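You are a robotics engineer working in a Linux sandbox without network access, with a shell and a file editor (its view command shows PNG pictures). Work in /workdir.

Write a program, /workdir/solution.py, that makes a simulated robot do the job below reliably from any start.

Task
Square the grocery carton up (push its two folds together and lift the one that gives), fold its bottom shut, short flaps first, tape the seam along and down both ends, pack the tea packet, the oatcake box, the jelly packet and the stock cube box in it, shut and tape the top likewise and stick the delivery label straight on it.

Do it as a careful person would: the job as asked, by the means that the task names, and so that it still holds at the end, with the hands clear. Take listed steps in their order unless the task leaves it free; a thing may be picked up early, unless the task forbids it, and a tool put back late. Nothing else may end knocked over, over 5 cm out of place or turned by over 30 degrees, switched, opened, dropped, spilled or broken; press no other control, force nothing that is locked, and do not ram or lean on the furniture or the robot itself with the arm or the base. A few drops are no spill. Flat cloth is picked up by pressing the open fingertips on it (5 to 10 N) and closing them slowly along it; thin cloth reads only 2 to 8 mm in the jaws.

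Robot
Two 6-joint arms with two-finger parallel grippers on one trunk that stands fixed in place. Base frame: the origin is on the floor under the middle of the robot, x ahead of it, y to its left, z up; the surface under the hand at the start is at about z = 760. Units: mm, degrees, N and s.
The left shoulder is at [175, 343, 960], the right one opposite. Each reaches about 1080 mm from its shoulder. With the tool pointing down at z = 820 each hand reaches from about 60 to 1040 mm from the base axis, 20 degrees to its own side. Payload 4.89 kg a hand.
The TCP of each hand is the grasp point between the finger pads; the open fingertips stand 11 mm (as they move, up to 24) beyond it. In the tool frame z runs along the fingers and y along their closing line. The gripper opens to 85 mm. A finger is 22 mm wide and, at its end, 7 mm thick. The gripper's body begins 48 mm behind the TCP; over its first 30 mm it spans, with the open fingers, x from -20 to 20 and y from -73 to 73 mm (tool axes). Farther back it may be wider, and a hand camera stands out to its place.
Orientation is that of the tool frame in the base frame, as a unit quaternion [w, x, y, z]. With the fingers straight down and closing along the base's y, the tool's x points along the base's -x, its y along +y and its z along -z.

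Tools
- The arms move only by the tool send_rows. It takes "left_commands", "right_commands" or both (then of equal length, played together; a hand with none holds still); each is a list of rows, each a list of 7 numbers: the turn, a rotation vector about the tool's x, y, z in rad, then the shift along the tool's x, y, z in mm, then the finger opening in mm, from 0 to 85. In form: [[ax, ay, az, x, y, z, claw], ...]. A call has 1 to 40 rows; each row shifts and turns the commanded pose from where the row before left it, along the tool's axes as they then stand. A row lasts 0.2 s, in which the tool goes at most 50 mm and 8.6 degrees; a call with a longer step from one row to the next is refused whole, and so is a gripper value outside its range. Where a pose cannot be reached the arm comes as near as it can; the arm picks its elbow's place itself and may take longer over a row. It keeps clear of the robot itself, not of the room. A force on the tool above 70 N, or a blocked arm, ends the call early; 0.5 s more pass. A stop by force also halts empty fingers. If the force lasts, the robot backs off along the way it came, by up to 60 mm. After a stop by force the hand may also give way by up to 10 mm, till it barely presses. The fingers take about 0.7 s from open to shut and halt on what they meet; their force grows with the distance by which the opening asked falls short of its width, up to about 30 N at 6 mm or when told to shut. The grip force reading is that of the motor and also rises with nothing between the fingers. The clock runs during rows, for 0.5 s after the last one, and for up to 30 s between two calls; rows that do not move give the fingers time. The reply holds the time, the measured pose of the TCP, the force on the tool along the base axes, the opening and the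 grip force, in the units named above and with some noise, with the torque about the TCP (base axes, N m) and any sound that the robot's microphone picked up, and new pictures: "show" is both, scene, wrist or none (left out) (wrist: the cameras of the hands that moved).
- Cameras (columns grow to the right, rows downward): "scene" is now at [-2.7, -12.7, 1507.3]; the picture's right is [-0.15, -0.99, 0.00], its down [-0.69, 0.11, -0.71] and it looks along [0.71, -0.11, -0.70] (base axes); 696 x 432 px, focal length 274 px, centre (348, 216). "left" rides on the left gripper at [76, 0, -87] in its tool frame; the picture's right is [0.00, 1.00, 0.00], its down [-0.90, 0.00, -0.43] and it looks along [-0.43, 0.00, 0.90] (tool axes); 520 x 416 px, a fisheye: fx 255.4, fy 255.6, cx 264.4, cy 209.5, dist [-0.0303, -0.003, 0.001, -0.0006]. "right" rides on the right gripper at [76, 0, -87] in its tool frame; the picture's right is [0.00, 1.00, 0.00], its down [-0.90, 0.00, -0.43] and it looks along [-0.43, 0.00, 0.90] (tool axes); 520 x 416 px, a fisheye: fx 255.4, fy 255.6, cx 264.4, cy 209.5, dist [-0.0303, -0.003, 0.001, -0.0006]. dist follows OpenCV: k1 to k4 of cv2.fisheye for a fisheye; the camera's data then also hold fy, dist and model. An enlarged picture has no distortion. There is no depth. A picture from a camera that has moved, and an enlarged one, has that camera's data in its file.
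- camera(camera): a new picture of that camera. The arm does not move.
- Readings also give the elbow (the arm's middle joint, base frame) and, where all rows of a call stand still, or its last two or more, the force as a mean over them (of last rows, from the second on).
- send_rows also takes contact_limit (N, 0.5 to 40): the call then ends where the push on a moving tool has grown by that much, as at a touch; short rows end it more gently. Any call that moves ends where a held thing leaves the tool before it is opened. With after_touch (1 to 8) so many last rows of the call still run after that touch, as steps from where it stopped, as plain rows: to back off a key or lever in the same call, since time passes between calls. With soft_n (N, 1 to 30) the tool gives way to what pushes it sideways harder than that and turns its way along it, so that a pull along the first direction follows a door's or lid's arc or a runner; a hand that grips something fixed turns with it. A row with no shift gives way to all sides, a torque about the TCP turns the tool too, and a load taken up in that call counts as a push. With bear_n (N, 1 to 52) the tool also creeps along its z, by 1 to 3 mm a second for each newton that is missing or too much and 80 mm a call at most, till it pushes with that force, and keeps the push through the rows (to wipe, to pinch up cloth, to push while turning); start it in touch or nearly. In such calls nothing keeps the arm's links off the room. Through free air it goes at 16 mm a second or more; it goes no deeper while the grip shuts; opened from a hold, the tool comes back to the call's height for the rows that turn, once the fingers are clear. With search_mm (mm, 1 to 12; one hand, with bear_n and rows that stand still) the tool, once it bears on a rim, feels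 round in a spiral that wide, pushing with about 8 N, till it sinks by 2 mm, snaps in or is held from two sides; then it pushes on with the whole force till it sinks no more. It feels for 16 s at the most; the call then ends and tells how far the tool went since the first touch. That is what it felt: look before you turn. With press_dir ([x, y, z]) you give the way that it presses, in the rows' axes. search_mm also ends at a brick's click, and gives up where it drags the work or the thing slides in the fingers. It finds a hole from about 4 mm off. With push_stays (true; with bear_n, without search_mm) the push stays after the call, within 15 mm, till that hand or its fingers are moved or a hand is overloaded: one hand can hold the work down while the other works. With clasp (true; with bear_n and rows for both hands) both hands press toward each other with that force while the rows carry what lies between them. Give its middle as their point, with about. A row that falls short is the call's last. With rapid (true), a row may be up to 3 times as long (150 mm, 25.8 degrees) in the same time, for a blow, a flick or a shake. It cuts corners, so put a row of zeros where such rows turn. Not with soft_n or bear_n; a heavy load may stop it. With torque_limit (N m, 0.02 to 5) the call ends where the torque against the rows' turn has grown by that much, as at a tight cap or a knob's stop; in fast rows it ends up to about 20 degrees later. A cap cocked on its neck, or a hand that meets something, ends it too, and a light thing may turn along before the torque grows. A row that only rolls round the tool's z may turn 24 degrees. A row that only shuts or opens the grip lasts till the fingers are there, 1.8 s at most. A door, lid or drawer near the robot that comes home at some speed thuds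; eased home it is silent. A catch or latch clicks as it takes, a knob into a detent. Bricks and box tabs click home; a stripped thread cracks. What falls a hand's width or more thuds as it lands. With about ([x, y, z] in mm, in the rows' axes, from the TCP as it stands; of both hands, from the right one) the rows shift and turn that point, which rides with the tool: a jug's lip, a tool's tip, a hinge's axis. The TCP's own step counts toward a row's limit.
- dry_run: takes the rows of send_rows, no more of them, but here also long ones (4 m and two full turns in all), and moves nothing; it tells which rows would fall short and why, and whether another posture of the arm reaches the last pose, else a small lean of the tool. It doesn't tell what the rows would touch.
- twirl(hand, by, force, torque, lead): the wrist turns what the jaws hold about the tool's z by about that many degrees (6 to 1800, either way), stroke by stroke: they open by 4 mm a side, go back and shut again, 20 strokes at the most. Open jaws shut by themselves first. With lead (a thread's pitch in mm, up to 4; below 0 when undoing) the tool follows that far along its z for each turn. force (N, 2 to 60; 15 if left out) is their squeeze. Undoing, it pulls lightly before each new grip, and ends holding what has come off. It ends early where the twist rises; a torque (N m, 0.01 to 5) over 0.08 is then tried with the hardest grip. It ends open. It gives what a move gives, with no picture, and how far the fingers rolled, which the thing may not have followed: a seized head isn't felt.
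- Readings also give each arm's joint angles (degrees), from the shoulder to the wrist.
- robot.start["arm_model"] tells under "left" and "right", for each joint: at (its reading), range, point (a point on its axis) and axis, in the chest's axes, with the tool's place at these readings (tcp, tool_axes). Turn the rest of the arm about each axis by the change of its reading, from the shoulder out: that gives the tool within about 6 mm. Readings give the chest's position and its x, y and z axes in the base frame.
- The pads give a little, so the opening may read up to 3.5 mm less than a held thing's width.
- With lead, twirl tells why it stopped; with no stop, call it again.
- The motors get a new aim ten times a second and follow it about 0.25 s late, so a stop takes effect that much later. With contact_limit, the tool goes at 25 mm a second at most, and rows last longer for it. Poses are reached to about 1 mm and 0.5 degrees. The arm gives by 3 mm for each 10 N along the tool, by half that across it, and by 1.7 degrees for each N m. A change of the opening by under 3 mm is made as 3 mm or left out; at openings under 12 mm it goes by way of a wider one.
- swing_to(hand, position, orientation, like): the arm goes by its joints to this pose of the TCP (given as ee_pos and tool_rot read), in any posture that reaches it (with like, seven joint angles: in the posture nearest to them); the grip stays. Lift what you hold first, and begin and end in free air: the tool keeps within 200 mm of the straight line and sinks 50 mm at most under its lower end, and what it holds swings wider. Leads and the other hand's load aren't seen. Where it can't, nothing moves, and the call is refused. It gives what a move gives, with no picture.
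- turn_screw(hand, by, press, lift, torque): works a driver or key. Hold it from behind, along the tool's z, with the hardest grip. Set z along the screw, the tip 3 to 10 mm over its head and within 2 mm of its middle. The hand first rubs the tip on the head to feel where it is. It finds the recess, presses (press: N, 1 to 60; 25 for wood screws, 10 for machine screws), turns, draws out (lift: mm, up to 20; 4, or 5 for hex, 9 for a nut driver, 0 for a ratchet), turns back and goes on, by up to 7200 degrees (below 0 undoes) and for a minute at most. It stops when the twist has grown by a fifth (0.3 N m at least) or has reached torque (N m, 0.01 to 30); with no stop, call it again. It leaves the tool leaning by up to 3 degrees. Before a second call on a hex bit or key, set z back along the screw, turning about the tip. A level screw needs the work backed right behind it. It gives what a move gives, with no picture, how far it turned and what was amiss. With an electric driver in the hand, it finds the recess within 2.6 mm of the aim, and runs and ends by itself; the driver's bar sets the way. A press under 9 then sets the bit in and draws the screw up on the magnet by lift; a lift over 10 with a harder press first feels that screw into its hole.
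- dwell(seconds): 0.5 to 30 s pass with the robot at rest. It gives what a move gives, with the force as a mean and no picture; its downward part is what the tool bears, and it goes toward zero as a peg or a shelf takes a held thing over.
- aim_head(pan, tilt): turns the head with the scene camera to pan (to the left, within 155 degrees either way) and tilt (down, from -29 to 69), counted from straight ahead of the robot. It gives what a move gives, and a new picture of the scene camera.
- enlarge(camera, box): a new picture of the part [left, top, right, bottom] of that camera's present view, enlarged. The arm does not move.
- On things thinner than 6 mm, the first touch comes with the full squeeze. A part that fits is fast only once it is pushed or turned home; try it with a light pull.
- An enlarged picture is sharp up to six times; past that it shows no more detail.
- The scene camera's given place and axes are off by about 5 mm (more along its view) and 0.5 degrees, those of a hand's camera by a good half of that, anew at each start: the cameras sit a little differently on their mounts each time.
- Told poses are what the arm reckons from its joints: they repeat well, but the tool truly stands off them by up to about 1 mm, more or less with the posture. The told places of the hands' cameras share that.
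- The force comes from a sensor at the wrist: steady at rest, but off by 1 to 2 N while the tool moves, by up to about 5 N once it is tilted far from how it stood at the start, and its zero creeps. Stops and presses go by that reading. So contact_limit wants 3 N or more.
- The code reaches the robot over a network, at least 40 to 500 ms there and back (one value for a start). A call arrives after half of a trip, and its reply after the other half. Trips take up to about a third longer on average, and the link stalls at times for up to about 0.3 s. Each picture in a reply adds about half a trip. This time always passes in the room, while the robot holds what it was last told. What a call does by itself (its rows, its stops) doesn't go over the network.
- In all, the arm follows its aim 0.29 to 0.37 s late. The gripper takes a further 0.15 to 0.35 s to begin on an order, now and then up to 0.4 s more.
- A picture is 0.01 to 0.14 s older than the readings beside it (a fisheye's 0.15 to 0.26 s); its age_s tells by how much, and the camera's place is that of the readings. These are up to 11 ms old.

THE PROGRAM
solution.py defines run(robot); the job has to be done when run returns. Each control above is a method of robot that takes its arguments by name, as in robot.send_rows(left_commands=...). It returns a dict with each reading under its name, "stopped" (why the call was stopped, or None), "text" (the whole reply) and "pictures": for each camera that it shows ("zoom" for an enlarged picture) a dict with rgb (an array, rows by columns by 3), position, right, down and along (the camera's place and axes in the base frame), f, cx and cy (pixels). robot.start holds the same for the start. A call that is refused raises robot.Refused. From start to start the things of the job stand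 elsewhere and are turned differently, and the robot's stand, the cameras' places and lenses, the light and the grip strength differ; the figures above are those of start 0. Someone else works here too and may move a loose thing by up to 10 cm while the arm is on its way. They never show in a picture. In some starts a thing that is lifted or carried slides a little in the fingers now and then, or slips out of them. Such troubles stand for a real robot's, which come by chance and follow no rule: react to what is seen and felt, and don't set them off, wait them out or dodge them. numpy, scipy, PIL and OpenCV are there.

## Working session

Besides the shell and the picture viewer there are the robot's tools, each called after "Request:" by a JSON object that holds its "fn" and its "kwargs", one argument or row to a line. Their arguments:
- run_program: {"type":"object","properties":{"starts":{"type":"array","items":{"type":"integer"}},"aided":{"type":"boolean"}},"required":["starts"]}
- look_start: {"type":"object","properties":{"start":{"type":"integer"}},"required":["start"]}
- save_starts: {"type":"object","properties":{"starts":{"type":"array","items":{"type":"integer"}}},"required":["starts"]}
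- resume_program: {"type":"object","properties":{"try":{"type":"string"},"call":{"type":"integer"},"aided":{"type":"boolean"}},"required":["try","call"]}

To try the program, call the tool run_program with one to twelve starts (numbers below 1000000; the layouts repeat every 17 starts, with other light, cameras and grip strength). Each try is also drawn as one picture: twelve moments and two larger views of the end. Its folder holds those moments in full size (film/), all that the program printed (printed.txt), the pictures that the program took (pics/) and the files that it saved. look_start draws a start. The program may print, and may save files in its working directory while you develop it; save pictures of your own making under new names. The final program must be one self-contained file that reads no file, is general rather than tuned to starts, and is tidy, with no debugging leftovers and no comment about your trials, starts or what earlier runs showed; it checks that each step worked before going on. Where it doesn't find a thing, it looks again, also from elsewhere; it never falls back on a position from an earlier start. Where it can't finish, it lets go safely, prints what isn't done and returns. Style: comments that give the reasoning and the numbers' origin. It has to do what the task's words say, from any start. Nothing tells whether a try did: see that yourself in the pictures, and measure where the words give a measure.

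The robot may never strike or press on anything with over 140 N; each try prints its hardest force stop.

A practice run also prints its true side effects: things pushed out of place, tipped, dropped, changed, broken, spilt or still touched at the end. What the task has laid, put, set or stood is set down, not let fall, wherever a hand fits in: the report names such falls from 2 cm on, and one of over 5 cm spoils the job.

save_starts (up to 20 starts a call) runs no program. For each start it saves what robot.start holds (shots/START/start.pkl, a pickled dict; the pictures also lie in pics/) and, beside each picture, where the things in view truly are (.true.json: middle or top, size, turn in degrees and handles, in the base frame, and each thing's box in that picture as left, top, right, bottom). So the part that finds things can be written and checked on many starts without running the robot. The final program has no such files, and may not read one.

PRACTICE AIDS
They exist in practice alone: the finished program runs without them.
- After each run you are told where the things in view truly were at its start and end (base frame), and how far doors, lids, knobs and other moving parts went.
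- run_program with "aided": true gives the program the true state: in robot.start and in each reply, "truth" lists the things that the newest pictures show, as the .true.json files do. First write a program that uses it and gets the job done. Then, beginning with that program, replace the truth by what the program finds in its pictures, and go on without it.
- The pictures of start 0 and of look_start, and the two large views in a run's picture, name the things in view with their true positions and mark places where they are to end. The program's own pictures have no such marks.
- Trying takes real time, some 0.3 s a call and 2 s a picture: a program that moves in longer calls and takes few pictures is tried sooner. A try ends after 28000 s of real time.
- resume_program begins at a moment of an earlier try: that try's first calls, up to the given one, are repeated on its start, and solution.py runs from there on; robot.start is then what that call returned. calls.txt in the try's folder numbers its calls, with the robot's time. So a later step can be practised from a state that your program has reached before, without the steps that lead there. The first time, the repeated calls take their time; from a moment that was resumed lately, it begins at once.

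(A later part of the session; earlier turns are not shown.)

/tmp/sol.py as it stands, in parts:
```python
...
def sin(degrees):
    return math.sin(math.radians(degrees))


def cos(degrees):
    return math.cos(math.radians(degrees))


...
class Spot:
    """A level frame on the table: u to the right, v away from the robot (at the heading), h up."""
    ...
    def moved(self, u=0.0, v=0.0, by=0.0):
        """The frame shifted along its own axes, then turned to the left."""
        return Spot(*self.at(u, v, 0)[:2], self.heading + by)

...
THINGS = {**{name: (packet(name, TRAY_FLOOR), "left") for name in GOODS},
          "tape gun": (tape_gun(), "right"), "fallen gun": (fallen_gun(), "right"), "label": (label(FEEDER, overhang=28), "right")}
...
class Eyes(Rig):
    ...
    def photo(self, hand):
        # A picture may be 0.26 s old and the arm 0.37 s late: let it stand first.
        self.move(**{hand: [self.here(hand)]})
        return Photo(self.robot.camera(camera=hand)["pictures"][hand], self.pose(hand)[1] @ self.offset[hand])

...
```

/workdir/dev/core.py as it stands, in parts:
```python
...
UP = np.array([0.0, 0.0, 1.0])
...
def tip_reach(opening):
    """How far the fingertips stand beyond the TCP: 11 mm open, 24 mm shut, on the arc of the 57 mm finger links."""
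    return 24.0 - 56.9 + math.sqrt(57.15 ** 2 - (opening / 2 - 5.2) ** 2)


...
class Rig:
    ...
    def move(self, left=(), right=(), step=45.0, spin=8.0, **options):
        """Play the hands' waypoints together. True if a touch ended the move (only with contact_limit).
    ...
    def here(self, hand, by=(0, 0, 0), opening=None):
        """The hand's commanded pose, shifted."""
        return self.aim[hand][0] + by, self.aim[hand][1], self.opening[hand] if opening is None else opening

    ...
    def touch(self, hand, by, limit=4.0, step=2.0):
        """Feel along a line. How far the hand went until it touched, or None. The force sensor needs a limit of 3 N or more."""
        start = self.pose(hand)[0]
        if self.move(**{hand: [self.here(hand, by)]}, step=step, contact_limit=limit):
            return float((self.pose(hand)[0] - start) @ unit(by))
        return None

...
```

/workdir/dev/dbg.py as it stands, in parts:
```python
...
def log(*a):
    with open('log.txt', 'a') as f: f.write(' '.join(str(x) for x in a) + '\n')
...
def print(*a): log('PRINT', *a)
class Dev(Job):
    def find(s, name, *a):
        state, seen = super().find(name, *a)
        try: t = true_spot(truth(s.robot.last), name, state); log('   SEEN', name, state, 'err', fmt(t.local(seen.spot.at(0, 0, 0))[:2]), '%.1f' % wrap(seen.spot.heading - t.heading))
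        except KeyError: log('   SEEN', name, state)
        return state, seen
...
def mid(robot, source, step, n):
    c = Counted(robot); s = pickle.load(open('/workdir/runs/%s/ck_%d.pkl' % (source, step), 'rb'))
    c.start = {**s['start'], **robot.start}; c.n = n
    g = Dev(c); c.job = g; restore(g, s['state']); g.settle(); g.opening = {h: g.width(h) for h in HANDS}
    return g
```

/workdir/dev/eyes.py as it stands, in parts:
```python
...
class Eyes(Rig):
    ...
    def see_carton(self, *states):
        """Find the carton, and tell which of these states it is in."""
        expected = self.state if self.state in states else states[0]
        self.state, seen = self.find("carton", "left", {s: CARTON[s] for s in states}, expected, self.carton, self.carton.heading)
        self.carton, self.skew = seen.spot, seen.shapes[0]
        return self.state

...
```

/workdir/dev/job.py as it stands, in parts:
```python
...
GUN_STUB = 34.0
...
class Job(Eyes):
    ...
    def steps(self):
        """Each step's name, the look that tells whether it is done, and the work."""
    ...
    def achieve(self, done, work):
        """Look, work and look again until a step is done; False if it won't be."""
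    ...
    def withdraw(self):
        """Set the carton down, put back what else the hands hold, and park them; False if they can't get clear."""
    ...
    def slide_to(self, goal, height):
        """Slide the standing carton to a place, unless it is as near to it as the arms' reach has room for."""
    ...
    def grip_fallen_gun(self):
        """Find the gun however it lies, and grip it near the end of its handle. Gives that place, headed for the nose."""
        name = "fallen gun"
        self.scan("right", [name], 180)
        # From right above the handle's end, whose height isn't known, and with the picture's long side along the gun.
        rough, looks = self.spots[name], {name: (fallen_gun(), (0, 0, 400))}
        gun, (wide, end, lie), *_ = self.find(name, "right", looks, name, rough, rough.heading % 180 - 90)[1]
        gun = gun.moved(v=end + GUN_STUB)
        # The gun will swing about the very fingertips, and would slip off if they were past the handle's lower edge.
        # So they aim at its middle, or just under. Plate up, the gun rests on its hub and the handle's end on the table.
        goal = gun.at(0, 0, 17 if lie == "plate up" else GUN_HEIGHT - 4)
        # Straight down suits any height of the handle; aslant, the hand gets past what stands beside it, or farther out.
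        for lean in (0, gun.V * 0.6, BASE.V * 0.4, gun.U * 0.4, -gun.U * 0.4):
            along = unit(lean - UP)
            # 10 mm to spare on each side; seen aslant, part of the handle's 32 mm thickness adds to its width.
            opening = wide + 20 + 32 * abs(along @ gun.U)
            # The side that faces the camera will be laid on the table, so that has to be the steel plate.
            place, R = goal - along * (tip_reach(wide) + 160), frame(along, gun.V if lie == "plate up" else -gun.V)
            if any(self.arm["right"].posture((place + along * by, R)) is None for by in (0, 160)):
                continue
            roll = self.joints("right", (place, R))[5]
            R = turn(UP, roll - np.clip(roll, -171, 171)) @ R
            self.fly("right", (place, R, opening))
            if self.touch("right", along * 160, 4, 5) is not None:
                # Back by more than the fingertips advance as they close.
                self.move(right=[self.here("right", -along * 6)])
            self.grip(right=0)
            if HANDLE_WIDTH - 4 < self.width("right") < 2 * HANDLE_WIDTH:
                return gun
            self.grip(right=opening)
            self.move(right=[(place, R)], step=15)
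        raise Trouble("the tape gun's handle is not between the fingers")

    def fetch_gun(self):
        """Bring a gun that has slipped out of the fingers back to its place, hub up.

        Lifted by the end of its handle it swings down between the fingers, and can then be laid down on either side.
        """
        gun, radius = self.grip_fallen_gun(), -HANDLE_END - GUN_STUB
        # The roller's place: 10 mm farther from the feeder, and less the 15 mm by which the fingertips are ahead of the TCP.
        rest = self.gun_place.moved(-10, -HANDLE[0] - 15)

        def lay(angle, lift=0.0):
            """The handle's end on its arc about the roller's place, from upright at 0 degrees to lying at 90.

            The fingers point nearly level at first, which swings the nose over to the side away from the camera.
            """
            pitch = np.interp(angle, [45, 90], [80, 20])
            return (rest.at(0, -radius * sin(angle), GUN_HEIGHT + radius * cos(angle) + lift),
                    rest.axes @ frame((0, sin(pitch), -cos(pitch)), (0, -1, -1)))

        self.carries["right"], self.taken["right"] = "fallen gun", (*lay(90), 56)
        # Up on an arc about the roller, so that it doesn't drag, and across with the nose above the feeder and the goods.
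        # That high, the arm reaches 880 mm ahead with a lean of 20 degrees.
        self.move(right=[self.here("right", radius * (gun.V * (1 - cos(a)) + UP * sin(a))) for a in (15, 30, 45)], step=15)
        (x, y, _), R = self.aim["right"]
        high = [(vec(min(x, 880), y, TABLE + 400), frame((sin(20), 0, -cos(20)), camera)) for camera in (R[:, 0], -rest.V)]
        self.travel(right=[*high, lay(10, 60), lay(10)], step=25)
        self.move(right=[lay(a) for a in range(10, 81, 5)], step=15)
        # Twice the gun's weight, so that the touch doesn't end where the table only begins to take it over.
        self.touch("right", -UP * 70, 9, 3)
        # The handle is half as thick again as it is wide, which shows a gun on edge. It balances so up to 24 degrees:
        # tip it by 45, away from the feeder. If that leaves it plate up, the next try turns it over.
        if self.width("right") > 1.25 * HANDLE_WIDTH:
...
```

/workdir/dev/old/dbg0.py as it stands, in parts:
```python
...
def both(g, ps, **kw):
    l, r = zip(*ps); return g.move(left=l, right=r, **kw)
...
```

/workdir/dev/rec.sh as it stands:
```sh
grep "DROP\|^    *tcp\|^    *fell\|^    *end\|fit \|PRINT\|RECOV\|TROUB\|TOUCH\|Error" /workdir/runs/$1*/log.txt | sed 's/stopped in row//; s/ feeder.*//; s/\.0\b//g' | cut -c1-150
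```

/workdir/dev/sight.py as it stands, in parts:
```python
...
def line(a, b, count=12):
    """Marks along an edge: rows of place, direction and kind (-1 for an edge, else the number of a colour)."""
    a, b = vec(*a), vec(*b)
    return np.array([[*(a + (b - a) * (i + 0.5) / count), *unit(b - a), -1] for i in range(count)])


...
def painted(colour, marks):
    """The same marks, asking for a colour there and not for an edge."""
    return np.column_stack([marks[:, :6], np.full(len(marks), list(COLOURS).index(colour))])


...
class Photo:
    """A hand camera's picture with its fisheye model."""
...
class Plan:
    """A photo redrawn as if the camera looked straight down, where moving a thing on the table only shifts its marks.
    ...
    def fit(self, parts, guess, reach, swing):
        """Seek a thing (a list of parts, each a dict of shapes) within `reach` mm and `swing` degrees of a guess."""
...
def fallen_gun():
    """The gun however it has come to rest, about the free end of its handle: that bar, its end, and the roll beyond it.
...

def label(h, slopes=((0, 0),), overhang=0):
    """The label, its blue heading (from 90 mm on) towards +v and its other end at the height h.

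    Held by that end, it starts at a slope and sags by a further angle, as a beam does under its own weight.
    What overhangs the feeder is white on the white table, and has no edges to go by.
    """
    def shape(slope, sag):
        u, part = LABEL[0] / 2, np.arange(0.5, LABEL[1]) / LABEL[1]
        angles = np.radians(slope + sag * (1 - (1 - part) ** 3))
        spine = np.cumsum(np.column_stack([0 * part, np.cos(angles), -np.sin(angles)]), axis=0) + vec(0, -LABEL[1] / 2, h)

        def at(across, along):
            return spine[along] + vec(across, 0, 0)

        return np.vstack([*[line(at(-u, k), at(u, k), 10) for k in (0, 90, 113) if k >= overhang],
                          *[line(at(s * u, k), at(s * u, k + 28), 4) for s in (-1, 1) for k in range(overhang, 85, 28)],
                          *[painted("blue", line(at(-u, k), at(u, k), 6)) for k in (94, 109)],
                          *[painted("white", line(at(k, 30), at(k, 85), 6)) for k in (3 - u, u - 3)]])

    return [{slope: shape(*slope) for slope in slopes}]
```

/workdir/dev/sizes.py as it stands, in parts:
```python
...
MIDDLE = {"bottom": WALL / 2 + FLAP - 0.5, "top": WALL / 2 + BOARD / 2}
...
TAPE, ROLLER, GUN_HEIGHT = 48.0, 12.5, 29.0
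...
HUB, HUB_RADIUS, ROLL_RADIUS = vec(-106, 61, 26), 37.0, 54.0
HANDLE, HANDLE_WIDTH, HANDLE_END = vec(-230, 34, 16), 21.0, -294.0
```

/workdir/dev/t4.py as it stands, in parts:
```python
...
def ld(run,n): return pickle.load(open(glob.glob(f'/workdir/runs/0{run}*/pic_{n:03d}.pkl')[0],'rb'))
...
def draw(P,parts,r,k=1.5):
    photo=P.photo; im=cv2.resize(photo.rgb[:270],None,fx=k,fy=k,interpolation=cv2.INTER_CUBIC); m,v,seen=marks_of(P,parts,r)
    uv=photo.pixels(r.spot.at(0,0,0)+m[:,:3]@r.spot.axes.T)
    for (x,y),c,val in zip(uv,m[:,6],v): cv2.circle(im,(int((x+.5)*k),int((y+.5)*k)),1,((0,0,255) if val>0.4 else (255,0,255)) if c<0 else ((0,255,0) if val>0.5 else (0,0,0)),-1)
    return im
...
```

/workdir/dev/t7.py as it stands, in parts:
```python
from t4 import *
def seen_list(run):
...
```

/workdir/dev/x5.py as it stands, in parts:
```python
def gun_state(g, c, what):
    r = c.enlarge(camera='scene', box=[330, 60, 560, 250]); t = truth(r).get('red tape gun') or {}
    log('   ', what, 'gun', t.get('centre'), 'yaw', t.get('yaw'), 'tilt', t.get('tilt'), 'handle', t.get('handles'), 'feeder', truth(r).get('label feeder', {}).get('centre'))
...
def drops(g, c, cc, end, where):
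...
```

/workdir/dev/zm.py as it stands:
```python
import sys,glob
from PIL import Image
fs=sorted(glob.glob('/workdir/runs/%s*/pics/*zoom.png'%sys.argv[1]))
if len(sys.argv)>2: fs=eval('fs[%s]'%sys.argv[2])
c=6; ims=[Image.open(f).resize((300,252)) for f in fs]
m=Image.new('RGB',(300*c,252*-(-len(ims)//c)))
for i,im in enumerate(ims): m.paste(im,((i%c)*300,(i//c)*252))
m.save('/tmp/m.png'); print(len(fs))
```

Request:
{"fn": "resume_program", "kwargs": {
  "try": "047_start9",
  "call": 164,
  "aided": true
}}

```text
start 9: the program ran to its end; ended at 1349 s after 332 calls; force stops 0; side effects: none; picture: runs/071_start9/film.png
truly, at the start (base frame, mm): tea packet middle [719.0, 246.0, 784.0], turned -91.0 degrees; grocery carton inside top [759.0, -14.0, 848.0], turned -97.0 degrees; oatcake box middle [798.0, 243.0, 784.0], turned -95.0 degrees; jelly packet middle [877.0, 239.0, 778.0], turned -92.0 degrees; stock cube box middle [956.0, 235.0, 777.0], turned -96.0 degrees; delivery label middle [811.0, -553.0, 835.0], turned -96.0 degrees; grocery carton back bottom flap middle [689.0, -176.0, 772.0], turned to 0.0 degrees (shut 90.0, open 0.0); grocery carton right bottom flap middle [689.0, -212.0, 765.0], turned to -0.0 degrees (shut 90.0, open 0.0); grocery carton back wall middle [782.0, -188.0, 772.0], turned to 178.0 degrees (shut 90.0, open 0.0); grocery carton back top flap middle [876.0, -200.0, 772.0], turned to 0.0 degrees (shut 90.0, open 0.0); grocery carton front bottom flap middle [711.0, -8.0, 762.0], turned to 0.0 degrees (shut 90.0, open 0.0); red tape gun middle [828.0, -397.0, 789.0], turned -1.0 degrees; grocery carton left bottom flap middle [719.0, 27.0, 769.0], turned to 0.0 degrees (shut 90.0, open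 0.0); grocery carton left wall middle [808.0, 15.0, 769.0], turned to 2.0 degrees (shut 90.0, open 0.0); grocery carton front top flap middle [897.0, -31.0, 762.0], turned to 0.0 degrees (shut 90.0, open 0.0)
truly, at the end (base frame, mm): grocery carton middle [671.0, -78.0, 896.0], turned -62.0 degrees; tea packet middle [719.0, 246.0, 784.0], turned -91.0 degrees; grocery carton inside top [748.0, -37.0, 941.0], turned -62.0 degrees; oatcake box middle [798.0, 243.0, 784.0], turned -95.0 degrees; jelly packet middle [877.0, 239.0, 778.0], turned -92.0 degrees; stock cube box middle [956.0, 235.0, 777.0], turned -96.0 degrees; delivery label middle [811.0, -553.0, 835.0], turned -96.0 degrees; grocery carton front bottom flap middle [700.0, -63.0, 975.0], turned to 49.6 degrees (shut 90.0, open 0.0); grocery carton right bottom flap middle [785.0, -107.0, 945.0], turned to 87.1 degrees (shut 90.0, open 0.0); grocery carton right wall middle [805.0, -145.0, 896.0], turned to 89.7 degrees (shut 90.0, open 0.0); grocery carton left wall middle [691.0, 70.0, 896.0], turned to 89.7 degrees (shut 90.0, open 0.0); grocery carton left bottom flap middle [711.0, 32.0, 945.0], turned to 87.4 degrees (shut 90.0, open 0.0); red tape gun middle [867.0, -232.0, 847.0], turned 170.0 degrees; label feeder middle [837.0, -556.0, 797.0], turned -96.0 degrees
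truly, parts that move: grocery carton back bottom flap turns from 90 (shut) to 0 (open) degrees: 0 at the start, -0.4 to 90.3 on the way, 44.4 at the end; grocery carton right bottom flap turns from 90 (shut) to 0 (open) degrees: -0 at the start, -1 to 96.7 on the way, 87.1 at the end; grocery carton back wall turns from 90 (shut) to 0 (open) degrees: 178 at the start, 45 to 178 on the way, 90.3 at the end; grocery carton back top flap turns from 90 (shut) to 0 (open) degrees: 0 at the start, 0 to 1.4 on the way, 0.1 at the end; grocery carton front bottom flap turns from 90 (shut) to 0 (open) degrees: 0 at the start, 0 to 90.3 on the way, 49.6 at the end; grocery carton left bottom flap turns from 90 (shut) to 0 (open) degrees: 0 at the start, 0 to 95.8 on the way, 87.4 at the end; grocery carton left wall turns from 90 (shut) to 0 (open) degrees: 2 at the start, 2 to 135 on the way, 89.7 at the end; grocery carton front top flap turns from 90 (shut) to 0 (open) degrees: 0 at the start, 0 to 2 on the way, 0.6 at the end
```

```bash
cd /workdir; bash dev/rec.sh 071 | grep -v "fit tape gun\|fit fallen\|fit gun_is\|touch:295<put_back\|fit bottom" | sed 's/touch:295<//; s/ (right hand)//' | cut -c1-125; grep "fit fallen" runs/071*/log.txt | tail -7 | cut -c1-100; python3 dev/zm.py 071; python3 -c "
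from PIL import Image
Image.open('/tmp/m.png').resize((1350,378)).save('/tmp/m.png')"
```

```text
==== DROP 130
    fell gun [819, -457, 806] yaw 29 tilt 90 handle [[739, -501, 778]]
    fit find (684.3, -528, 28.9 deg) [34, 3, 'on edge'] q 0.70 0.97 0.2s
196 t544 grip_fallen_gun:1327 |r 717,-511,810 e0.3,-0.6,2.1 F0.2,0.1,0.9 w54  32: TOUCH
207 t584 fetch_gun:1364 |r 699,-402,804 e-0.3,-0.5,39.9 F-0.9,0.5,0 w34  14: TOUCH
    fit find (684.6, -440.6, 11.8 deg) [22, -3, 'hub up'] q 0.87 1.00 0.2s
226 t651 fetch_gun:1364 |r 699,-402,806 e-0.6,-0.3,42.3 F-1,-0.7,-0.7 w22  13: TOUCH
RECOVERED True
    end gun [832, -388, 789] yaw -1 tilt 0 handle [[738, -403, 789]]
==== DROP 0,2
    fell gun [880, -408, 817] yaw 49 tilt 25 handle [[835, -485, 850]]
    fit find (787.5, -529.3, 48.2 deg) [34, 6, 'hub up'] q 0.85 1.00 0.2s
    fit find (794, -532.7, 50.4 deg) [34, 6, 'hub up'] q 0.83 1.00 0.2s
270 t764 grip_fallen_gun:1327 |r 821,-502,856 e1.4,0.4,47.7 F0.3,0.2,1.7 w54  25: TOUCH
276 t789 fetch_gun:1364 |r 700,-402,788 e0.7,-1,24.2 F1.2,-1.2,0.4 w22  19: TOUCH
RECOVERED True
    end gun [828, -387, 789] yaw -1 tilt 0 handle [[734, -403, 789]]
==== DROP 0,45
    fell gun [849, -303, 1082] yaw 111 tilt 81 handle [[869, -345, 1164]]
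    fit find (675.5, -459.7, 22.6 deg) [22, -3, 'hub up'] q 0.88 1.00 0.2s
322 t921 fetch_gun:1364 |r 698,-401,807 e-1.5,0.1,42.5 F0,-0.1,-0.3 w22  13: TOUCH
RECOVERED True
    end gun [829, -387, 789] yaw -1 tilt 0 handle [[736, -403, 789]]
==== DROP 0,65
    fell gun [859, -228, 847] yaw 148 tilt 90 handle [[901, -254, 928]]
    fit find (924.5, -300, 139.6 deg) [40, 6, 'on edge'] q 0.33 1.00 0.2s
    fit find (1065.4, -390.8, 84.3 deg) [22, 0, 'hub up'] q 0.22 0.97 0.5s
    fit find (924.7, -288.5, 142.1 deg) [40, -21, 'on edge'] q 0.29 1.00 0.4s
    fit find (879, -275.2, 139.1 deg) [22, 9, 'on edge'] q 0.34 0.65 0.4s
    fit find (962.1, -268.7, 153.8 deg) [40, -30, 'on edge'] q 0.10 1.00 0.4s
    fit find (1005.1, -21.6, 78.3 deg) [40, -12, 'hub up'] q 0.43 0.00 0.5s
PRINT Trouble: the fallen gun is nowhere to be seen
    fit find (927, -290.2, 142.3 deg) [40, -3, 'on edge'] q 0.35 1.00 0.1s
    fit find (949.6, -276.3, 149.4 deg) [40, 6, 'on edge'] q 0.11 1.00 0.2s
    fit find (1066.8, -392.9, 84.7 deg) [22, 12, 'hub up'] q 0.23 0.99 0.5s
    fit find (939.2, -304.8, 139.9 deg) [40, -30, 'on edge'] q 0.22 1.00 0.4s
    fit find (880.5, -277.8, 139.1 deg) [22, 12, 'on edge'] q 0.36 0.59 0.4s
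    fit find (961.4, -267.4, 154.1 deg) [40, -30, 'on edge'] q 0.17 1.00 0.4s
    fit find (1014.1, -216.7, 78 deg) [28, -21, 'hub up'] q 0.43 0.00 0.4s
PRINT Trouble: the fallen gun is nowhere to be seen
    fit find (922.8, -299.8, 139 deg) [40, 3, 'on edge'] q 0.37 1.00 0.1s
    fit find (956.4, -239.6, 161.2 deg) [40, -6, 'on edge'] q 0.11 1.00 0.2s
    fit find (1065, -391.1, 84.6 deg) [22, 15, 'hub up'] q 0.21 1.00 0.4s
    fit find (925.1, -287.8, 142.3 deg) [40, -18, 'on edge'] q 0.32 1.00 0.4s
    fit find (879, -275.9, 139.3 deg) [22, 9, 'on edge'] q 0.33 0.64 0.4s
    fit find (1003.8, -24.9, 77.9 deg) [40, -9, 'hub up'] q 0.46 0.00 0.5s
PRINT Trouble: the fallen gun is nowhere to be seen
    fit find (924.3, -298.6, 139.8 deg) [40, 3, 'on edge'] q 0.34 1.00 0.1s
    fit find (955.2, -272.1, 151.4 deg) [34, 9, 'on edge'] q 0.09 1.00 0.2s
    fit find (1064.7, -390.9, 84.2 deg) [22, 6, 'hub up'] q 0.21 0.99 0.4s
    fit find (925.6, -288.4, 141.9 deg) [40, -15, 'on edge'] q 0.29 1.00 0.4s
    fit find (880.2, -276.1, 138.3 deg) [22, 12, 'on edge'] q 0.35 0.64 0.4s
    fit find (959.7, -269.1, 153.2 deg) [40, -30, 'on edge'] q 0.10 1.00 0.4s
    fit find (999.7, -4.1, 88.3 deg) [40, -21, 'hub up'] q 0.58 0.02 0.4s
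PRINT Trouble: the fallen gun is nowhere to be seen
RECOVERED False
    end gun [859, -228, 847] yaw 148 tilt 90 handle [[901, -254, 928]]
486 t1320 clasp:1131<slide_to:1151 |l 666,120,903 e-3,7.1,-0.6 F-0.4,3.1,-0.1 w70 |r 785,-134,905 e3.3,-6.8,1.4 F1.8,-0.4,-0.
    fit fallen gun (685.1, -435.4, 10.7 deg) [28.0, 15.0, 'hub up'] q 0.64 1.00 1.9s
    fit fallen gun (819.3, -539.3, 58.2 deg) [28.0, -30.0, 'hub up'] q 0.86 1.00 2.1s
    fit fallen gun (678.5, -454.9, 21.6 deg) [22.0, 15.0, 'hub up'] q 0.58 0.98 1.9s
    fit fallen gun (993.6, -247.2, 162.6 deg) [40.0, -30.0, 'on edge'] q 0.71 0.98 1.6s
    fit fallen gun (998.2, -249.6, 162.2 deg) [40.0, -27.0, 'on edge'] q 0.69 1.00 1.4s
    fit fallen gun (992.5, -247.2, 162.4 deg) [40.0, -30.0, 'on edge'] q 0.71 0.99 1.5s
    fit fallen gun (992.8, -247.7, 162.1 deg) [40.0, -30.0, 'on edge'] q 0.71 0.99 1.8s
8
```

View /tmp/m.png

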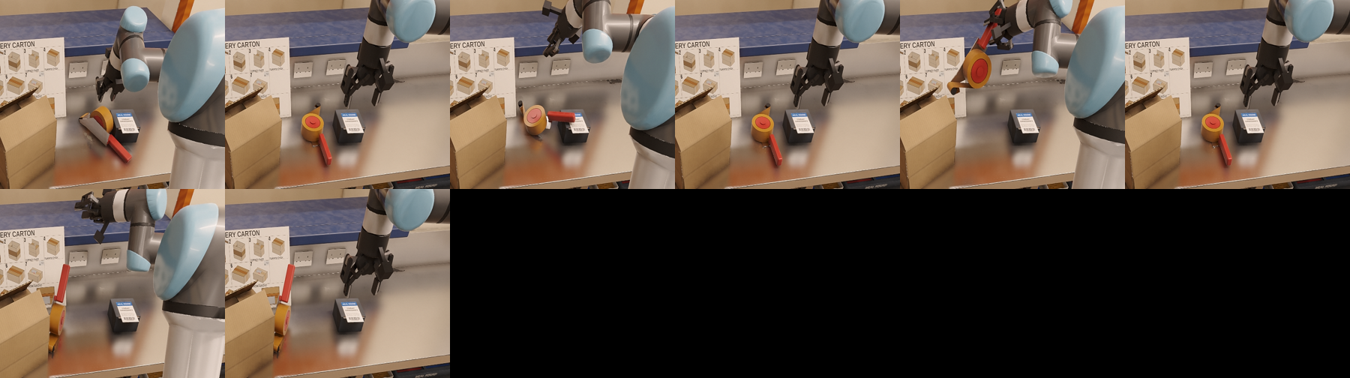

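```bash
cd /workdir; grep -n "camera" runs/071*/log.txt | sed -n '/:3[6-9][0-9] /p' | cut -c1-70 | head -8; cat dev/t4.py; sed -n '/^def line/,/^def circle/p;/^def painted/,/^$/p' dev/sight.py; sed -n '/    def fit/,/^def /p' dev/sight.py; tail -1 runs/071*/calls.txt
```

```text
261:362 t0 grip_fallen_gun:1310<fetch_gun:1342 camera bbf=44 bw=90 fbf
265:365 t0 grip_fallen_gun:1310<fetch_gun:1342 camera bbf=44 fbf=52 in
269:368 t0 grip_fallen_gun:1310<fetch_gun:1342 camera bbf=44 bw=90 fbf
273:371 t0 grip_fallen_gun:1310<fetch_gun:1342 camera in [727.0, -6.0,
277:374 t0 grip_fallen_gun:1310<fetch_gun:1342 camera bbf=44 fbf=52 in
281:377 t0 grip_fallen_gun:1310<fetch_gun:1342 camera bbf=44 bw=90 fbf
289:383 t0 gun_is_back:1299<recover:1719 camera in [727.0, -6.0, 941.0
293:386 t0 scan:789<grip_fallen_gun:1307 camera bbf=44 bw=90 fbf=52 in
import sys,time; sys.path.insert(0,'/workdir/dev')
from pk import *
exec(''.join(open('/workdir/dev/'+f).read() for f in ('core.py','sizes.py','sight.py','eyes.py')))
d=open('/workdir/dev/dbg.py').read(); exec(d[:d.index('_fit = Plan.fit')])
def ld(run,n): return pickle.load(open(glob.glob(f'/workdir/runs/0{run}*/pic_{n:03d}.pkl')[0],'rb'))
def marks_of(P,parts,r):
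    m=np.vstack([p[s] for p,s in zip(parts,r.shapes)]); i=P.lookup(m,r.spot,np.zeros(1)); return m,P.sharp[i].ravel(),P.seen[i[1:]].ravel()
def draw(P,parts,r,k=1.5):
    photo=P.photo; im=cv2.resize(photo.rgb[:270],None,fx=k,fy=k,interpolation=cv2.INTER_CUBIC); m,v,seen=marks_of(P,parts,r)
    uv=photo.pixels(r.spot.at(0,0,0)+m[:,:3]@r.spot.axes.T)
    for (x,y),c,val in zip(uv,m[:,6],v): cv2.circle(im,(int((x+.5)*k),int((y+.5)*k)),1,((0,0,255) if val>0.4 else (255,0,255)) if c<0 else ((0,255,0) if val>0.5 else (0,0,0)),-1)
    return im
if __name__=='__main__':
  ims=[]
  for run,ns in (('45_start1',(4,7,14,17)),('45_start4',(4,7,14,17,20)),('45_start7',(4,7,14,17))):
    for n in ns:
      d=ld(run,n); P=Plan(Photo(d['pic'],0)); line='%s %d'%(run,n)
      for name,(parts,hand) in THINGS.items():
        try: t=true_spot(d['truth'],name,name)
        except KeyError: continue
        r=P.fit(parts,t,30,10)
        if r.edges==0: continue
        w=[P.fit(parts,t.moved(u,v),100,45) for u,v in ((-140,0),(140,0),(0,140),(0,-140))]; w=max((x for x in w if x.spot.apart(t)>15),key=lambda x:x.edges*(x.colours>0.5))
        line+=' | %s %.2f %.2f w %.2f %.2f'%(name[:4],*r[2:],*w[2:])
        if name=='tape gun' and n==14: ims.append(draw(P,parts,r,3)[:,200:1300])
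      print(line)
  sheet(ims[:2],1)
def line(a, b, count=12):
    """Marks along an edge: rows of place, direction and kind (-1 for an edge, else the number of a colour)."""
    a, b = vec(*a), vec(*b)
    return np.array([[*(a + (b - a) * (i + 0.5) / count), *unit(b - a), -1] for i in range(count)])


def outline(u0, u1, v0, v1, h, count=12):
    corners = [(u0, v0, h), (u1, v0, h), (u1, v1, h), (u0, v1, h)]
    return np.vstack([line(corners[i - 1], corners[i], count) for i in range(4)])


def circle(u, v, h, radius, count=24):
def painted(colour, marks):
    """The same marks, asking for a colour there and not for an edge."""
    return np.column_stack([marks[:, :6], np.full(len(marks), list(COLOURS).index(colour))])

    def fit(self, parts, guess, reach, swing):
        """Seek a thing (a list of parts, each a dict of shapes) within `reach` mm and `swing` degrees of a guess."""
        marks = np.vstack([next(iter(part.values())) for part in parts])
        # The first grid is as coarse as the broad maps allow: five pixels, also at the thing's far corners.
        step = 5 * (self.eye[2] - TABLE - marks[:, 2].max()) / self.FOCAL
        spin = math.degrees(1.5 * step / np.abs(marks[:, :2]).max())
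        few = [dict(list(part.items())[::2 if len(part) > 3 else 1]) for part in parts]
        rough = self.search(self.broad, few, guess, reach, step, swing, spin)[:4]
        best = max((self.search(self.sharp, parts, f[1], 1.5 * step, step / 4, spin, spin / 3)[0] for f in rough), key=lambda f: f[0])
        _, spot, shapes = self.search(self.sharp, parts, best[1], step / 3, step / 12, spin / 3, spin / 12)[0]
        return Sighting(spot, shapes, *self.judge(np.vstack([part[shape] for part, shape in zip(parts, shapes)]), spot))

    def judge(self, marks, spot):
        """How well the edges and the worst of the colours show at a spot; nothing counts unless half of it is in view."""
        index = self.lookup(marks, spot, np.zeros(1))
        value, seen, kind = self.sharp[index].ravel(), self.seen[index[1:]].ravel(), marks[:, 6]
        if min(seen[kind == k].mean() for k in set(kind)) < 0.5:
            return 0.0, 0.0
        # In a wrong place among straight-edged things many edges still match, so only the weakest third counts.
        edges = np.sort(value[seen & (kind < 0)])
        return edges[:len(edges) // 3].mean(), min(value[seen & (kind == k)].mean() for k in set(kind) - {-1})


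def find_hub(photo, hub, axes):
496 1348.7 s send_rows
```

```bash
cd /workdir/dev; cat > t20.py <<'E'
import sys; sys.path.insert(0,'/workdir/dev')
from t4 import *
ims=[]
for n in (359,362,365,368,371,374):
    d=ld('71',n); P=Plan(Photo(d['pic'],0)); print(n,P.eye, d['who'][:20], {k:d['truth'].get('red tape gun',{}).get(k) for k in ('handles','yaw')})
    for name in sys.argv[1:]:
        parts=THINGS[name][0]; t=time.time(); r=P.fit(parts,Spot(780,-300,0),300,180); print('  ',name,r.spot,r.shapes,'%.2f %.2f %.1fs'%(*r[2:],time.time()-t))
    ims.append(draw(P,parts,r,1) if sys.argv[1:] else P.photo.rgb[:270])
Image.fromarray(np.vstack([np.hstack(ims[:3]),np.hstack(ims[3:])])).save('/tmp/m.png')
E
sed -i 's/^from t4 import \*/from t4 import *\nfrom PIL import Image/' t20.py; python3 t20.py; grep -n "def clear" -A6 sight.py
```

```text
23:    def clear(self):
24-        """Even the weaker edges show as steps of 3 in Lab, just over a camera's grain, and each colour at most of its marks."""
25-        return self.edges > 1 / 3 and self.colours > 0.5
26-
27-
28-def line(a, b, count=12):
29-    """Marks along an edge: rows of place, direction and kind (-1 for an edge, else the number of a colour)."""Traceback (most recent call last):
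  File "/workdir/dev/t20.py", line 6, in <module>
    d=ld('71',n); P=Plan(Photo(d['pic'],0)); print(n,P.eye, d['who'][:20], {k:d['truth'].get('red tape gun',{}).get(k) for k in ('handles','yaw')})
  File "/workdir/dev/t4.py", line 5, in ld
    def ld(run,n): return pickle.load(open(glob.glob(f'/workdir/runs/0{run}*/pic_{n:03d}.pkl')[0],'rb'))
                                           ~~~~~~~~~~~~~~~~~~~~~~~~~~~~~~~~~~~~~~~~~~~~~~~~~~~^^^
IndexError: list index out of range
```

View /tmp/m.png

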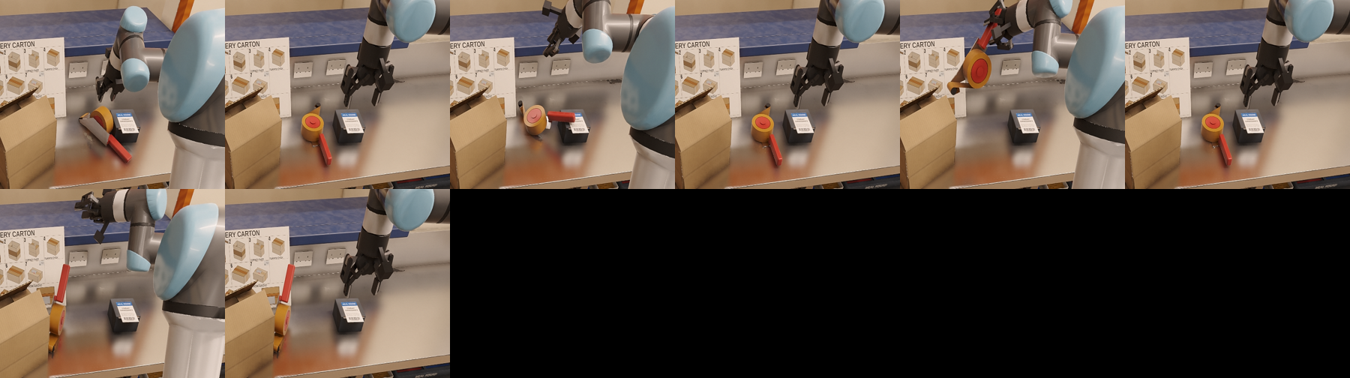

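```bash
cd /workdir/dev; sed -i 's/(359,362,365,368,371,374)/(386,362,365,368,371,374)/' t20.py; python3 t20.py
```

```text
386 [ 780.2 -300.  1279.5] scan:789<grip_fallen {'handles': [[901.0, -254.0, 928.0]], 'yaw': 148.0}
362 [ 965.2 -248.1 1154.8] grip_fallen_gun:1310 {'handles': [[901.0, -254.0, 928.0]], 'yaw': 148.0}
365 [ 976.2 -283.1 1134.3] grip_fallen_gun:1310 {'handles': [[901.0, -254.0, 928.0]], 'yaw': 148.0}
368 [ 879.8 -209.7 1158.8] grip_fallen_gun:1310 {'handles': [[901.0, -254.0, 928.0]], 'yaw': 148.0}
371 [ 946.2 -399.  1160.1] grip_fallen_gun:1310 {'handles': [[901.0, -254.0, 928.0]], 'yaw': 148.0}
374 [ 880.4 -273.5 1159.4] grip_fallen_gun:1310 {'handles': [[901.0, -254.0, 928.0]], 'yaw': 148.0}
```

View /tmp/m.png

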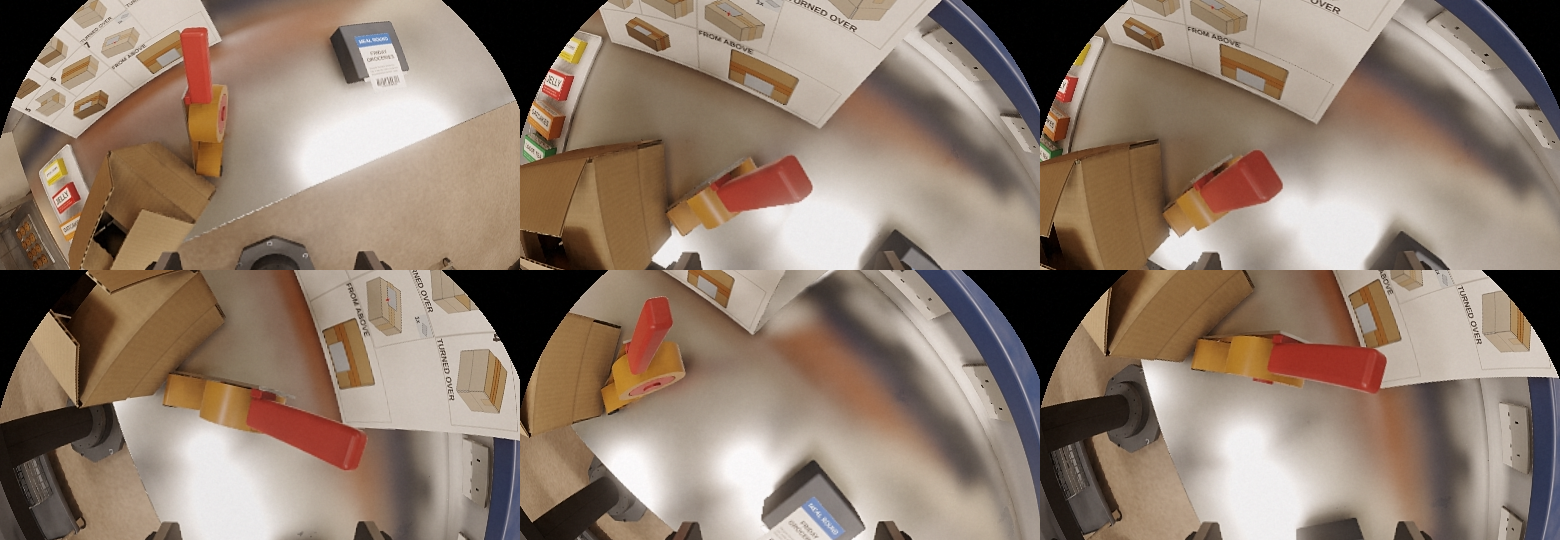

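```bash
cd /workdir/dev; python3 - <<'E'
s=open('sizes.py').read()
s+='''# The slope of the gun while it stands on its roller and its roll: that of the line that touches both.
STANDING = 49.0
'''
open('sizes.py','w').write(s)
s=open('sight.py').read()
old='def label(h, slopes'
new='''def standing_gun():
    """The gun on its roller and its roll, about the place under the raised end of its handle. The parts are a fallen gun's."""
    def at(u, along, across=HANDLE[1]):
        return (u, (along - HANDLE_END) * cos(STANDING) - (across - HANDLE[1]) * sin(STANDING),
                ROLLER - along * sin(STANDING) - across * cos(STANDING))

    def bar(u, count):
        return line(at(u, HANDLE_END + 15), at(u, HANDLE_END + 90), count)

    def band(u, count):
        """The top of the roll, from where the handle no longer hides it."""
        return line(*(at(u, HUB[0] + ROLL_RADIUS * sin(a), HUB[1] - ROLL_RADIUS * cos(a)) for a in (-30, 10)), count)

    half, back = HANDLE[2], HANDLE[1] + HANDLE_WIDTH / 2
    return [{2 * half: np.vstack([bar(-half, 16), bar(half, 16), painted("red", bar(0, 12))])},
            {0: line(at(-10, HANDLE_END, back), at(10, HANDLE_END, back), 8)},
            {"standing": np.vstack([band(-TAPE / 2, 6), band(TAPE / 2, 6), painted("tape", band(0, 12))])}]


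def label(h, slopes'''
s=s.replace(old,new); open('sight.py','w').write(s)
E
cat > t20.py <<'E'
import sys; sys.path.insert(0,'/workdir/dev')
from t4 import *
from PIL import Image
import re
ims=[]; S=standing_gun(); F=fallen_gun()
for n in (386,362,365,368,371,374):
    d=ld('71',n); P=Plan(Photo(d['pic'],0)); g=Spot(950,-260,155)
    r=P.fit(S,g,110,24); f=P.fit(F,g,110,24); print(n,r.spot,'%.2f %.2f'%r[2:],'lying %.2f %.2f'%f[2:]); ims.append(draw(P,S,r,1))
Image.fromarray(np.vstack([np.hstack(ims[:3]),np.hstack(ims[3:])])).save('/tmp/m.png')
print('true',Spot(901,-254,148).moved(v=-38))
for run in ('67','69','70'):
    L=open(glob.glob(f'/workdir/runs/0{run}*/log.txt')[0]).read()
    for n,x,y,h in re.findall(r'(\d+) t0 grip_fallen_gun[^\n]*\n(?:    MOVED[^\n]*\n)*    fit find \(([-\d.]+), ([-\d.]+), ([-\d.]+)',L):
        d=ld(run,int(n)); P=Plan(Photo(d['pic'],0)); g=Spot(float(x),float(y),float(h))
        r=P.fit(S,g,110,24); f=P.fit(F,g,110,24); print('%.2f/%.2f'%(r.edges*r.clear,f.edges*f.clear),end=' ')
E
python3 t20.py
```

```text
386 (933.7, -270.3, 149.0 deg) 0.81 1.00 lying 0.68 1.00
362 (931.1, -275.6, 147.2 deg) 0.73 1.00 lying 0.32 1.00
365 (931.4, -274.1, 147.6 deg) 0.67 1.00 lying 0.14 1.00
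368 (935.1, -273.2, 148.6 deg) 0.82 1.00 lying 0.31 1.00
371 (937.7, -259.3, 153.1 deg) 0.56 1.00 lying 0.36 0.96
374 (935.8, -270.8, 148.7 deg) 0.80 1.00 lying 0.10 1.00
true (933.2, -274.1, 148.0 deg)
0.00/0.87 0.48/0.78 0.00/0.87 0.37/0.85 0.00/0.85 0.67/0.74 0.70/0.71 0.00/0.84 0.00/0.87 0.39/0.79 0.00/0.85 0.00/0.83 0.39/0.82 0.35/0.78 0.36/0.78 0.39/0.81 0.35/0.84 0.40/0.65 0.00/0.85 0.40/0.76 0.00/0.86 0.38/0.85 0.00/0.85 0.40/0.86 0.00/0.69 0.00/0.86 0.00/0.86 0.00/0.86 0.51/0.77 0.00/0.83 0.60/0.77 0.00/0.86 0.00/0.85 0.00/0.87 0.00/0.86 0.60/0.76 0.43/0.77 0.42/0.79 0.00/0.87 
```

View /tmp/m.png

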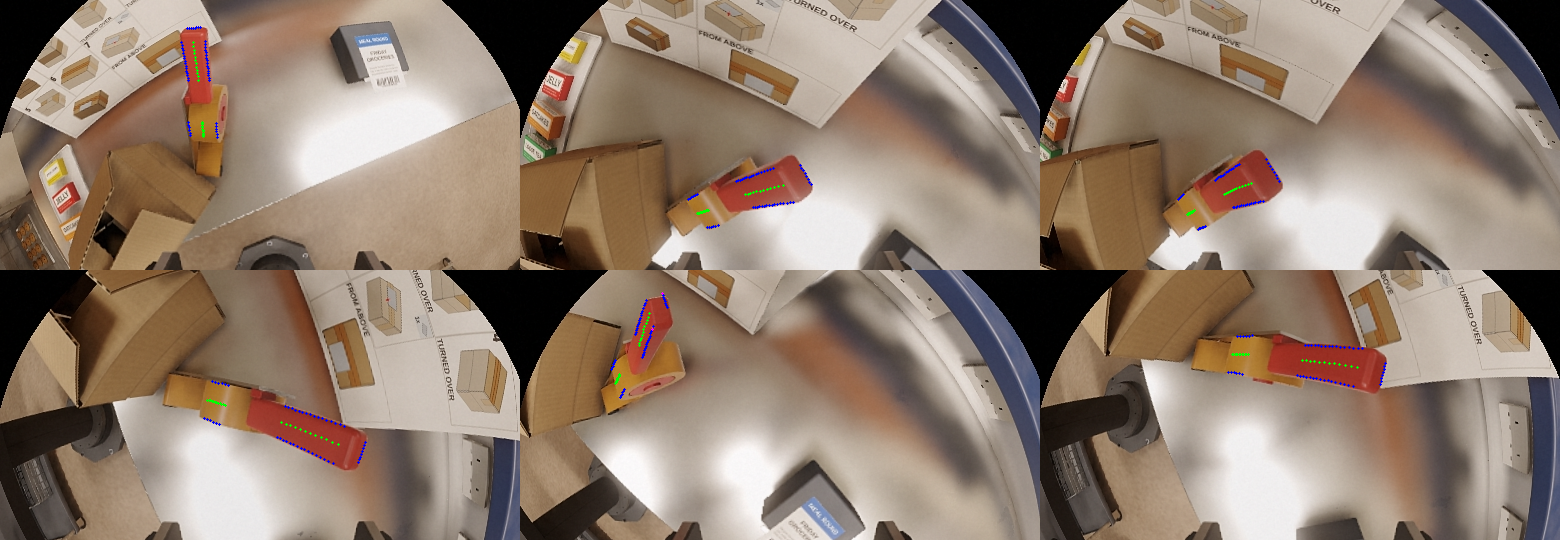

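```bash
cd /workdir/dev; python3 - <<'E'
s=open('sight.py').read()
a=s.index('    def band(u, count):\n        """The top of the roll'); b=s.index('    half, back = HANDLE[2]')
s=s[:a]+'''    def band(u, count):
        """The tape on top of the roll, from where the handle no longer hides it, and on its last 30 mm to the roller."""
        top = [at(u, HUB[0] + ROLL_RADIUS * sin(a), HUB[1] - ROLL_RADIUS * cos(a)) for a in (-30, 10)]
        return np.vstack([line(*top, count), line(at(u, -30, 10), at(u, 0, 0), count)])

'''+s[b:]
s=s.replace('painted("tape", band(0, 12))','painted("tape", band(0, 6))')
open('sight.py','w').write(s)
E
python3 t20.py
```

```text
386 (933.7, -270.3, 149.0 deg) 0.79 1.00 lying 0.68 1.00
362 (931.1, -275.3, 147.7 deg) 0.72 1.00 lying 0.32 1.00
365 (931.4, -273.9, 147.9 deg) 0.69 1.00 lying 0.14 1.00
368 (934.8, -273.4, 148.3 deg) 0.81 1.00 lying 0.31 1.00
371 (937.2, -260.2, 151.8 deg) 0.57 1.00 lying 0.36 0.96
374 (935.8, -270.8, 148.9 deg) 0.80 1.00 lying 0.10 1.00
true (933.2, -274.1, 148.0 deg)
0.00/0.87 0.46/0.78 0.00/0.87 0.00/0.85 0.00/0.85 0.53/0.74 0.46/0.71 0.00/0.84 0.00/0.87 0.00/0.79 0.00/0.85 0.00/0.83 0.00/0.82 0.00/0.78 0.00/0.78 0.00/0.81 0.34/0.84 0.00/0.65 0.00/0.85 0.41/0.76 0.00/0.86 0.00/0.85 0.00/0.85 0.00/0.86 0.00/0.69 0.00/0.86 0.00/0.86 0.00/0.86 0.39/0.77 0.00/0.83 0.45/0.77 0.00/0.86 0.00/0.85 0.00/0.87 0.00/0.86 0.57/0.76 0.00/0.77 0.00/0.79 0.00/0.87 
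```

```bash
cd /workdir/dev; python3 - <<'E'
s=open('job.py').read()
a=s.index("        # From right above the handle's end, whose height isn't known"); b=s.index("        # Straight down suits any height of the handle;")
s=s[:a]+'''        # From right above the handle's end, whose height isn't known, and with the picture's long side along the gun.
        rough, looks = self.spots[name], {name: (fallen_gun(), (0, 0, 400)), "standing gun": (standing_gun(), (0, 20, 440))}
        gun, (wide, end, lie), *_ = self.find(name, "right", looks, name, rough, rough.heading % 180 - 90)[1]
        # The gun will swing about the very fingertips, and would slip off if they were past the handle's lower edge. So
        # they aim at its middle, or just under, from above all of the gun. Plate up, the handle's end is on the table.
        slope, height, way = 0.0, 17 if lie == "plate up" else GUN_HEIGHT - 4, 160
        if lie == "standing":
            slope, height, way = STANDING, ROLLER - (HANDLE_END + GUN_STUB) * sin(STANDING) - HANDLE[1] * cos(STANDING), 70
        gun = gun.moved(v=end + GUN_STUB * cos(slope))
'''+s[b:]
s=s.replace('place, R = goal - along * (tip_reach(wide) + 160), frame','place, R = gun.at(0, 0, height) - along * (tip_reach(wide) + way), frame')
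s=s.replace('is None for by in (0, 160)):','is None for by in (0, way)):').replace('self.touch("right", along * 160, 4, 5)','self.touch("right", along * way, 4, 5)')
s=s.replace('''< 2 * HANDLE_WIDTH:
                return gun
''','''< 2 * HANDLE_WIDTH:
                return gun, slope
''')
s=s.replace('''Gives that place, headed for the nose."""''','''Gives that place and the gun's slope."""''')
s=s.replace('gun, radius = self.grip_fallen_gun(), -HANDLE_END - GUN_STUB','(gun, slope), radius = self.grip_fallen_gun(), -HANDLE_END - GUN_STUB')
old='''        self.move(right=[self.here("right", radius * (gun.V * (1 - cos(a)) + UP * sin(a))) for a in (15, 30, 45)], step=15)
'''
new='''        arc = np.linspace(slope, max(45, slope + 5), 4)[1:]
        self.move(right=[self.here("right", radius * (gun.V * (cos(slope) - cos(a)) + UP * (sin(a) - sin(slope)))) for a in arc], step=15)
'''
assert old in s; s=s.replace(old,new)
open('job.py','w').write(s)
E
awk 'length>140' job.py sight.py; sed -n '/def gun_is_back/,/def tape(/p' job.py | head -52
cat > x7.py <<E
def run(robot):
    global recover
    g, c = mid(robot, '047_start9', 5, 496), None; c = g.robot
    g.gun_place = g.spots['tape gun']; g.gun_astray = True
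    plain = recover
    def recover(g, c): plain(g, c); g.see_carton('bottom ajar'); g.slide_to(g.work, MIDDLE['bottom']); g.withdraw()
    recover(g, c)
    if g.gun_astray: return
    drops(g, c, g.work, 'bottom', (0.65, 0.9))
    if g.gun_astray: return
    recover = lambda g, c: None
    drops(g, c, g.work, 'bottom', (0.35,))
    for name, done, work in g.steps()[5:7]: log('PRINT', name, g.achieve(done, work))
    g.withdraw(); gun_state(g, c, 'end')
E
./mk.sh core.py sizes.py sight.py eyes.py job.py dbg.py x5.py x7.py
```

```text
    def gun_is_back(self):
        """Whether the gun was put back, or else shows hub up and well within the 50 mm and 30 degrees allowed of its place.

        Towards the feeder, where the knuckles may have only 6 mm to spare, its grip must not be off by more than 5.
        """
        if self.gun_astray:
            place = self.spots["tape gun"] = self.gun_place
            seen = self.look("right", place.at(0, 0, 330), 90).fit(tape_gun(), place, 60, 45)
            hub, grip = (place.local(seen.spot.at(0, v, 0)) - vec(0, v, 0) for v in (HUB[0] - HANDLE[0], GUN_GRIP[0] - HANDLE[0]))
            self.gun_astray = not (seen.clear and abs(seen.spot.heading - place.heading) < 15 and np.linalg.norm(hub) < 35 and grip[0] < 5)
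        return not self.gun_astray

    def grip_fallen_gun(self):
        """Find the gun however it lies, and grip it near the end of its handle. Gives that place and the gun's slope."""
        name = "fallen gun"
        self.scan("right", [name], 180)
        # From right above the handle's end, whose height isn't known, and with the picture's long side along the gun.
        rough, looks = self.spots[name], {name: (fallen_gun(), (0, 0, 400)), "standing gun": (standing_gun(), (0, 20, 440))}
        gun, (wide, end, lie), *_ = self.find(name, "right", looks, name, rough, rough.heading % 180 - 90)[1]
        # The gun will swing about the very fingertips, and would slip off if they were past the handle's lower edge. So
        # they aim at its middle, or just under, from above all of the gun. Plate up, the handle's end is on the table.
        slope, height, way = 0.0, 17 if lie == "plate up" else GUN_HEIGHT - 4, 160
        if lie == "standing":
            slope, height, way = STANDING, ROLLER - (HANDLE_END + GUN_STUB) * sin(STANDING) - HANDLE[1] * cos(STANDING), 70
        gun = gun.moved(v=end + GUN_STUB * cos(slope))
        # Straight down suits any height of the handle; aslant, the hand gets past what stands beside it, or farther out.
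        for lean in (0, gun.V * 0.6, BASE.V * 0.4, gun.U * 0.4, -gun.U * 0.4):
            along = unit(lean - UP)
            # 10 mm to spare on each side; seen aslant, part of the handle's 32 mm thickness adds to its width.
            opening = wide + 20 + 32 * abs(along @ gun.U)
            # The side that faces the camera will be laid on the table, so that has to be the steel plate.
            place, R = gun.at(0, 0, height) - along * (tip_reach(wide) + way), frame(along, gun.V if lie == "plate up" else -gun.V)
            if any(self.arm["right"].posture((place + along * by, R)) is None for by in (0, way)):
                continue
            roll = self.joints("right", (place, R))[5]
            R = turn(UP, roll - np.clip(roll, -171, 171)) @ R
            self.fly("right", (place, R, opening))
            if self.touch("right", along * way, 4, 5) is not None:
                # Back by more than the fingertips advance as they close.
                self.move(right=[self.here("right", -along * 6)])
            self.grip(right=0)
            if HANDLE_WIDTH - 4 < self.width("right") < 2 * HANDLE_WIDTH:
                return gun, slope
            self.grip(right=opening)
            self.move(right=[(place, R)], step=15)
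        raise Trouble("the tape gun's handle is not between the fingers")

    def fetch_gun(self):
        """Bring a gun that has slipped out of the fingers back to its place, hub up.

        Lifted by the end of its handle it swings down between the fingers, and can then be laid down on either side.
        """
```

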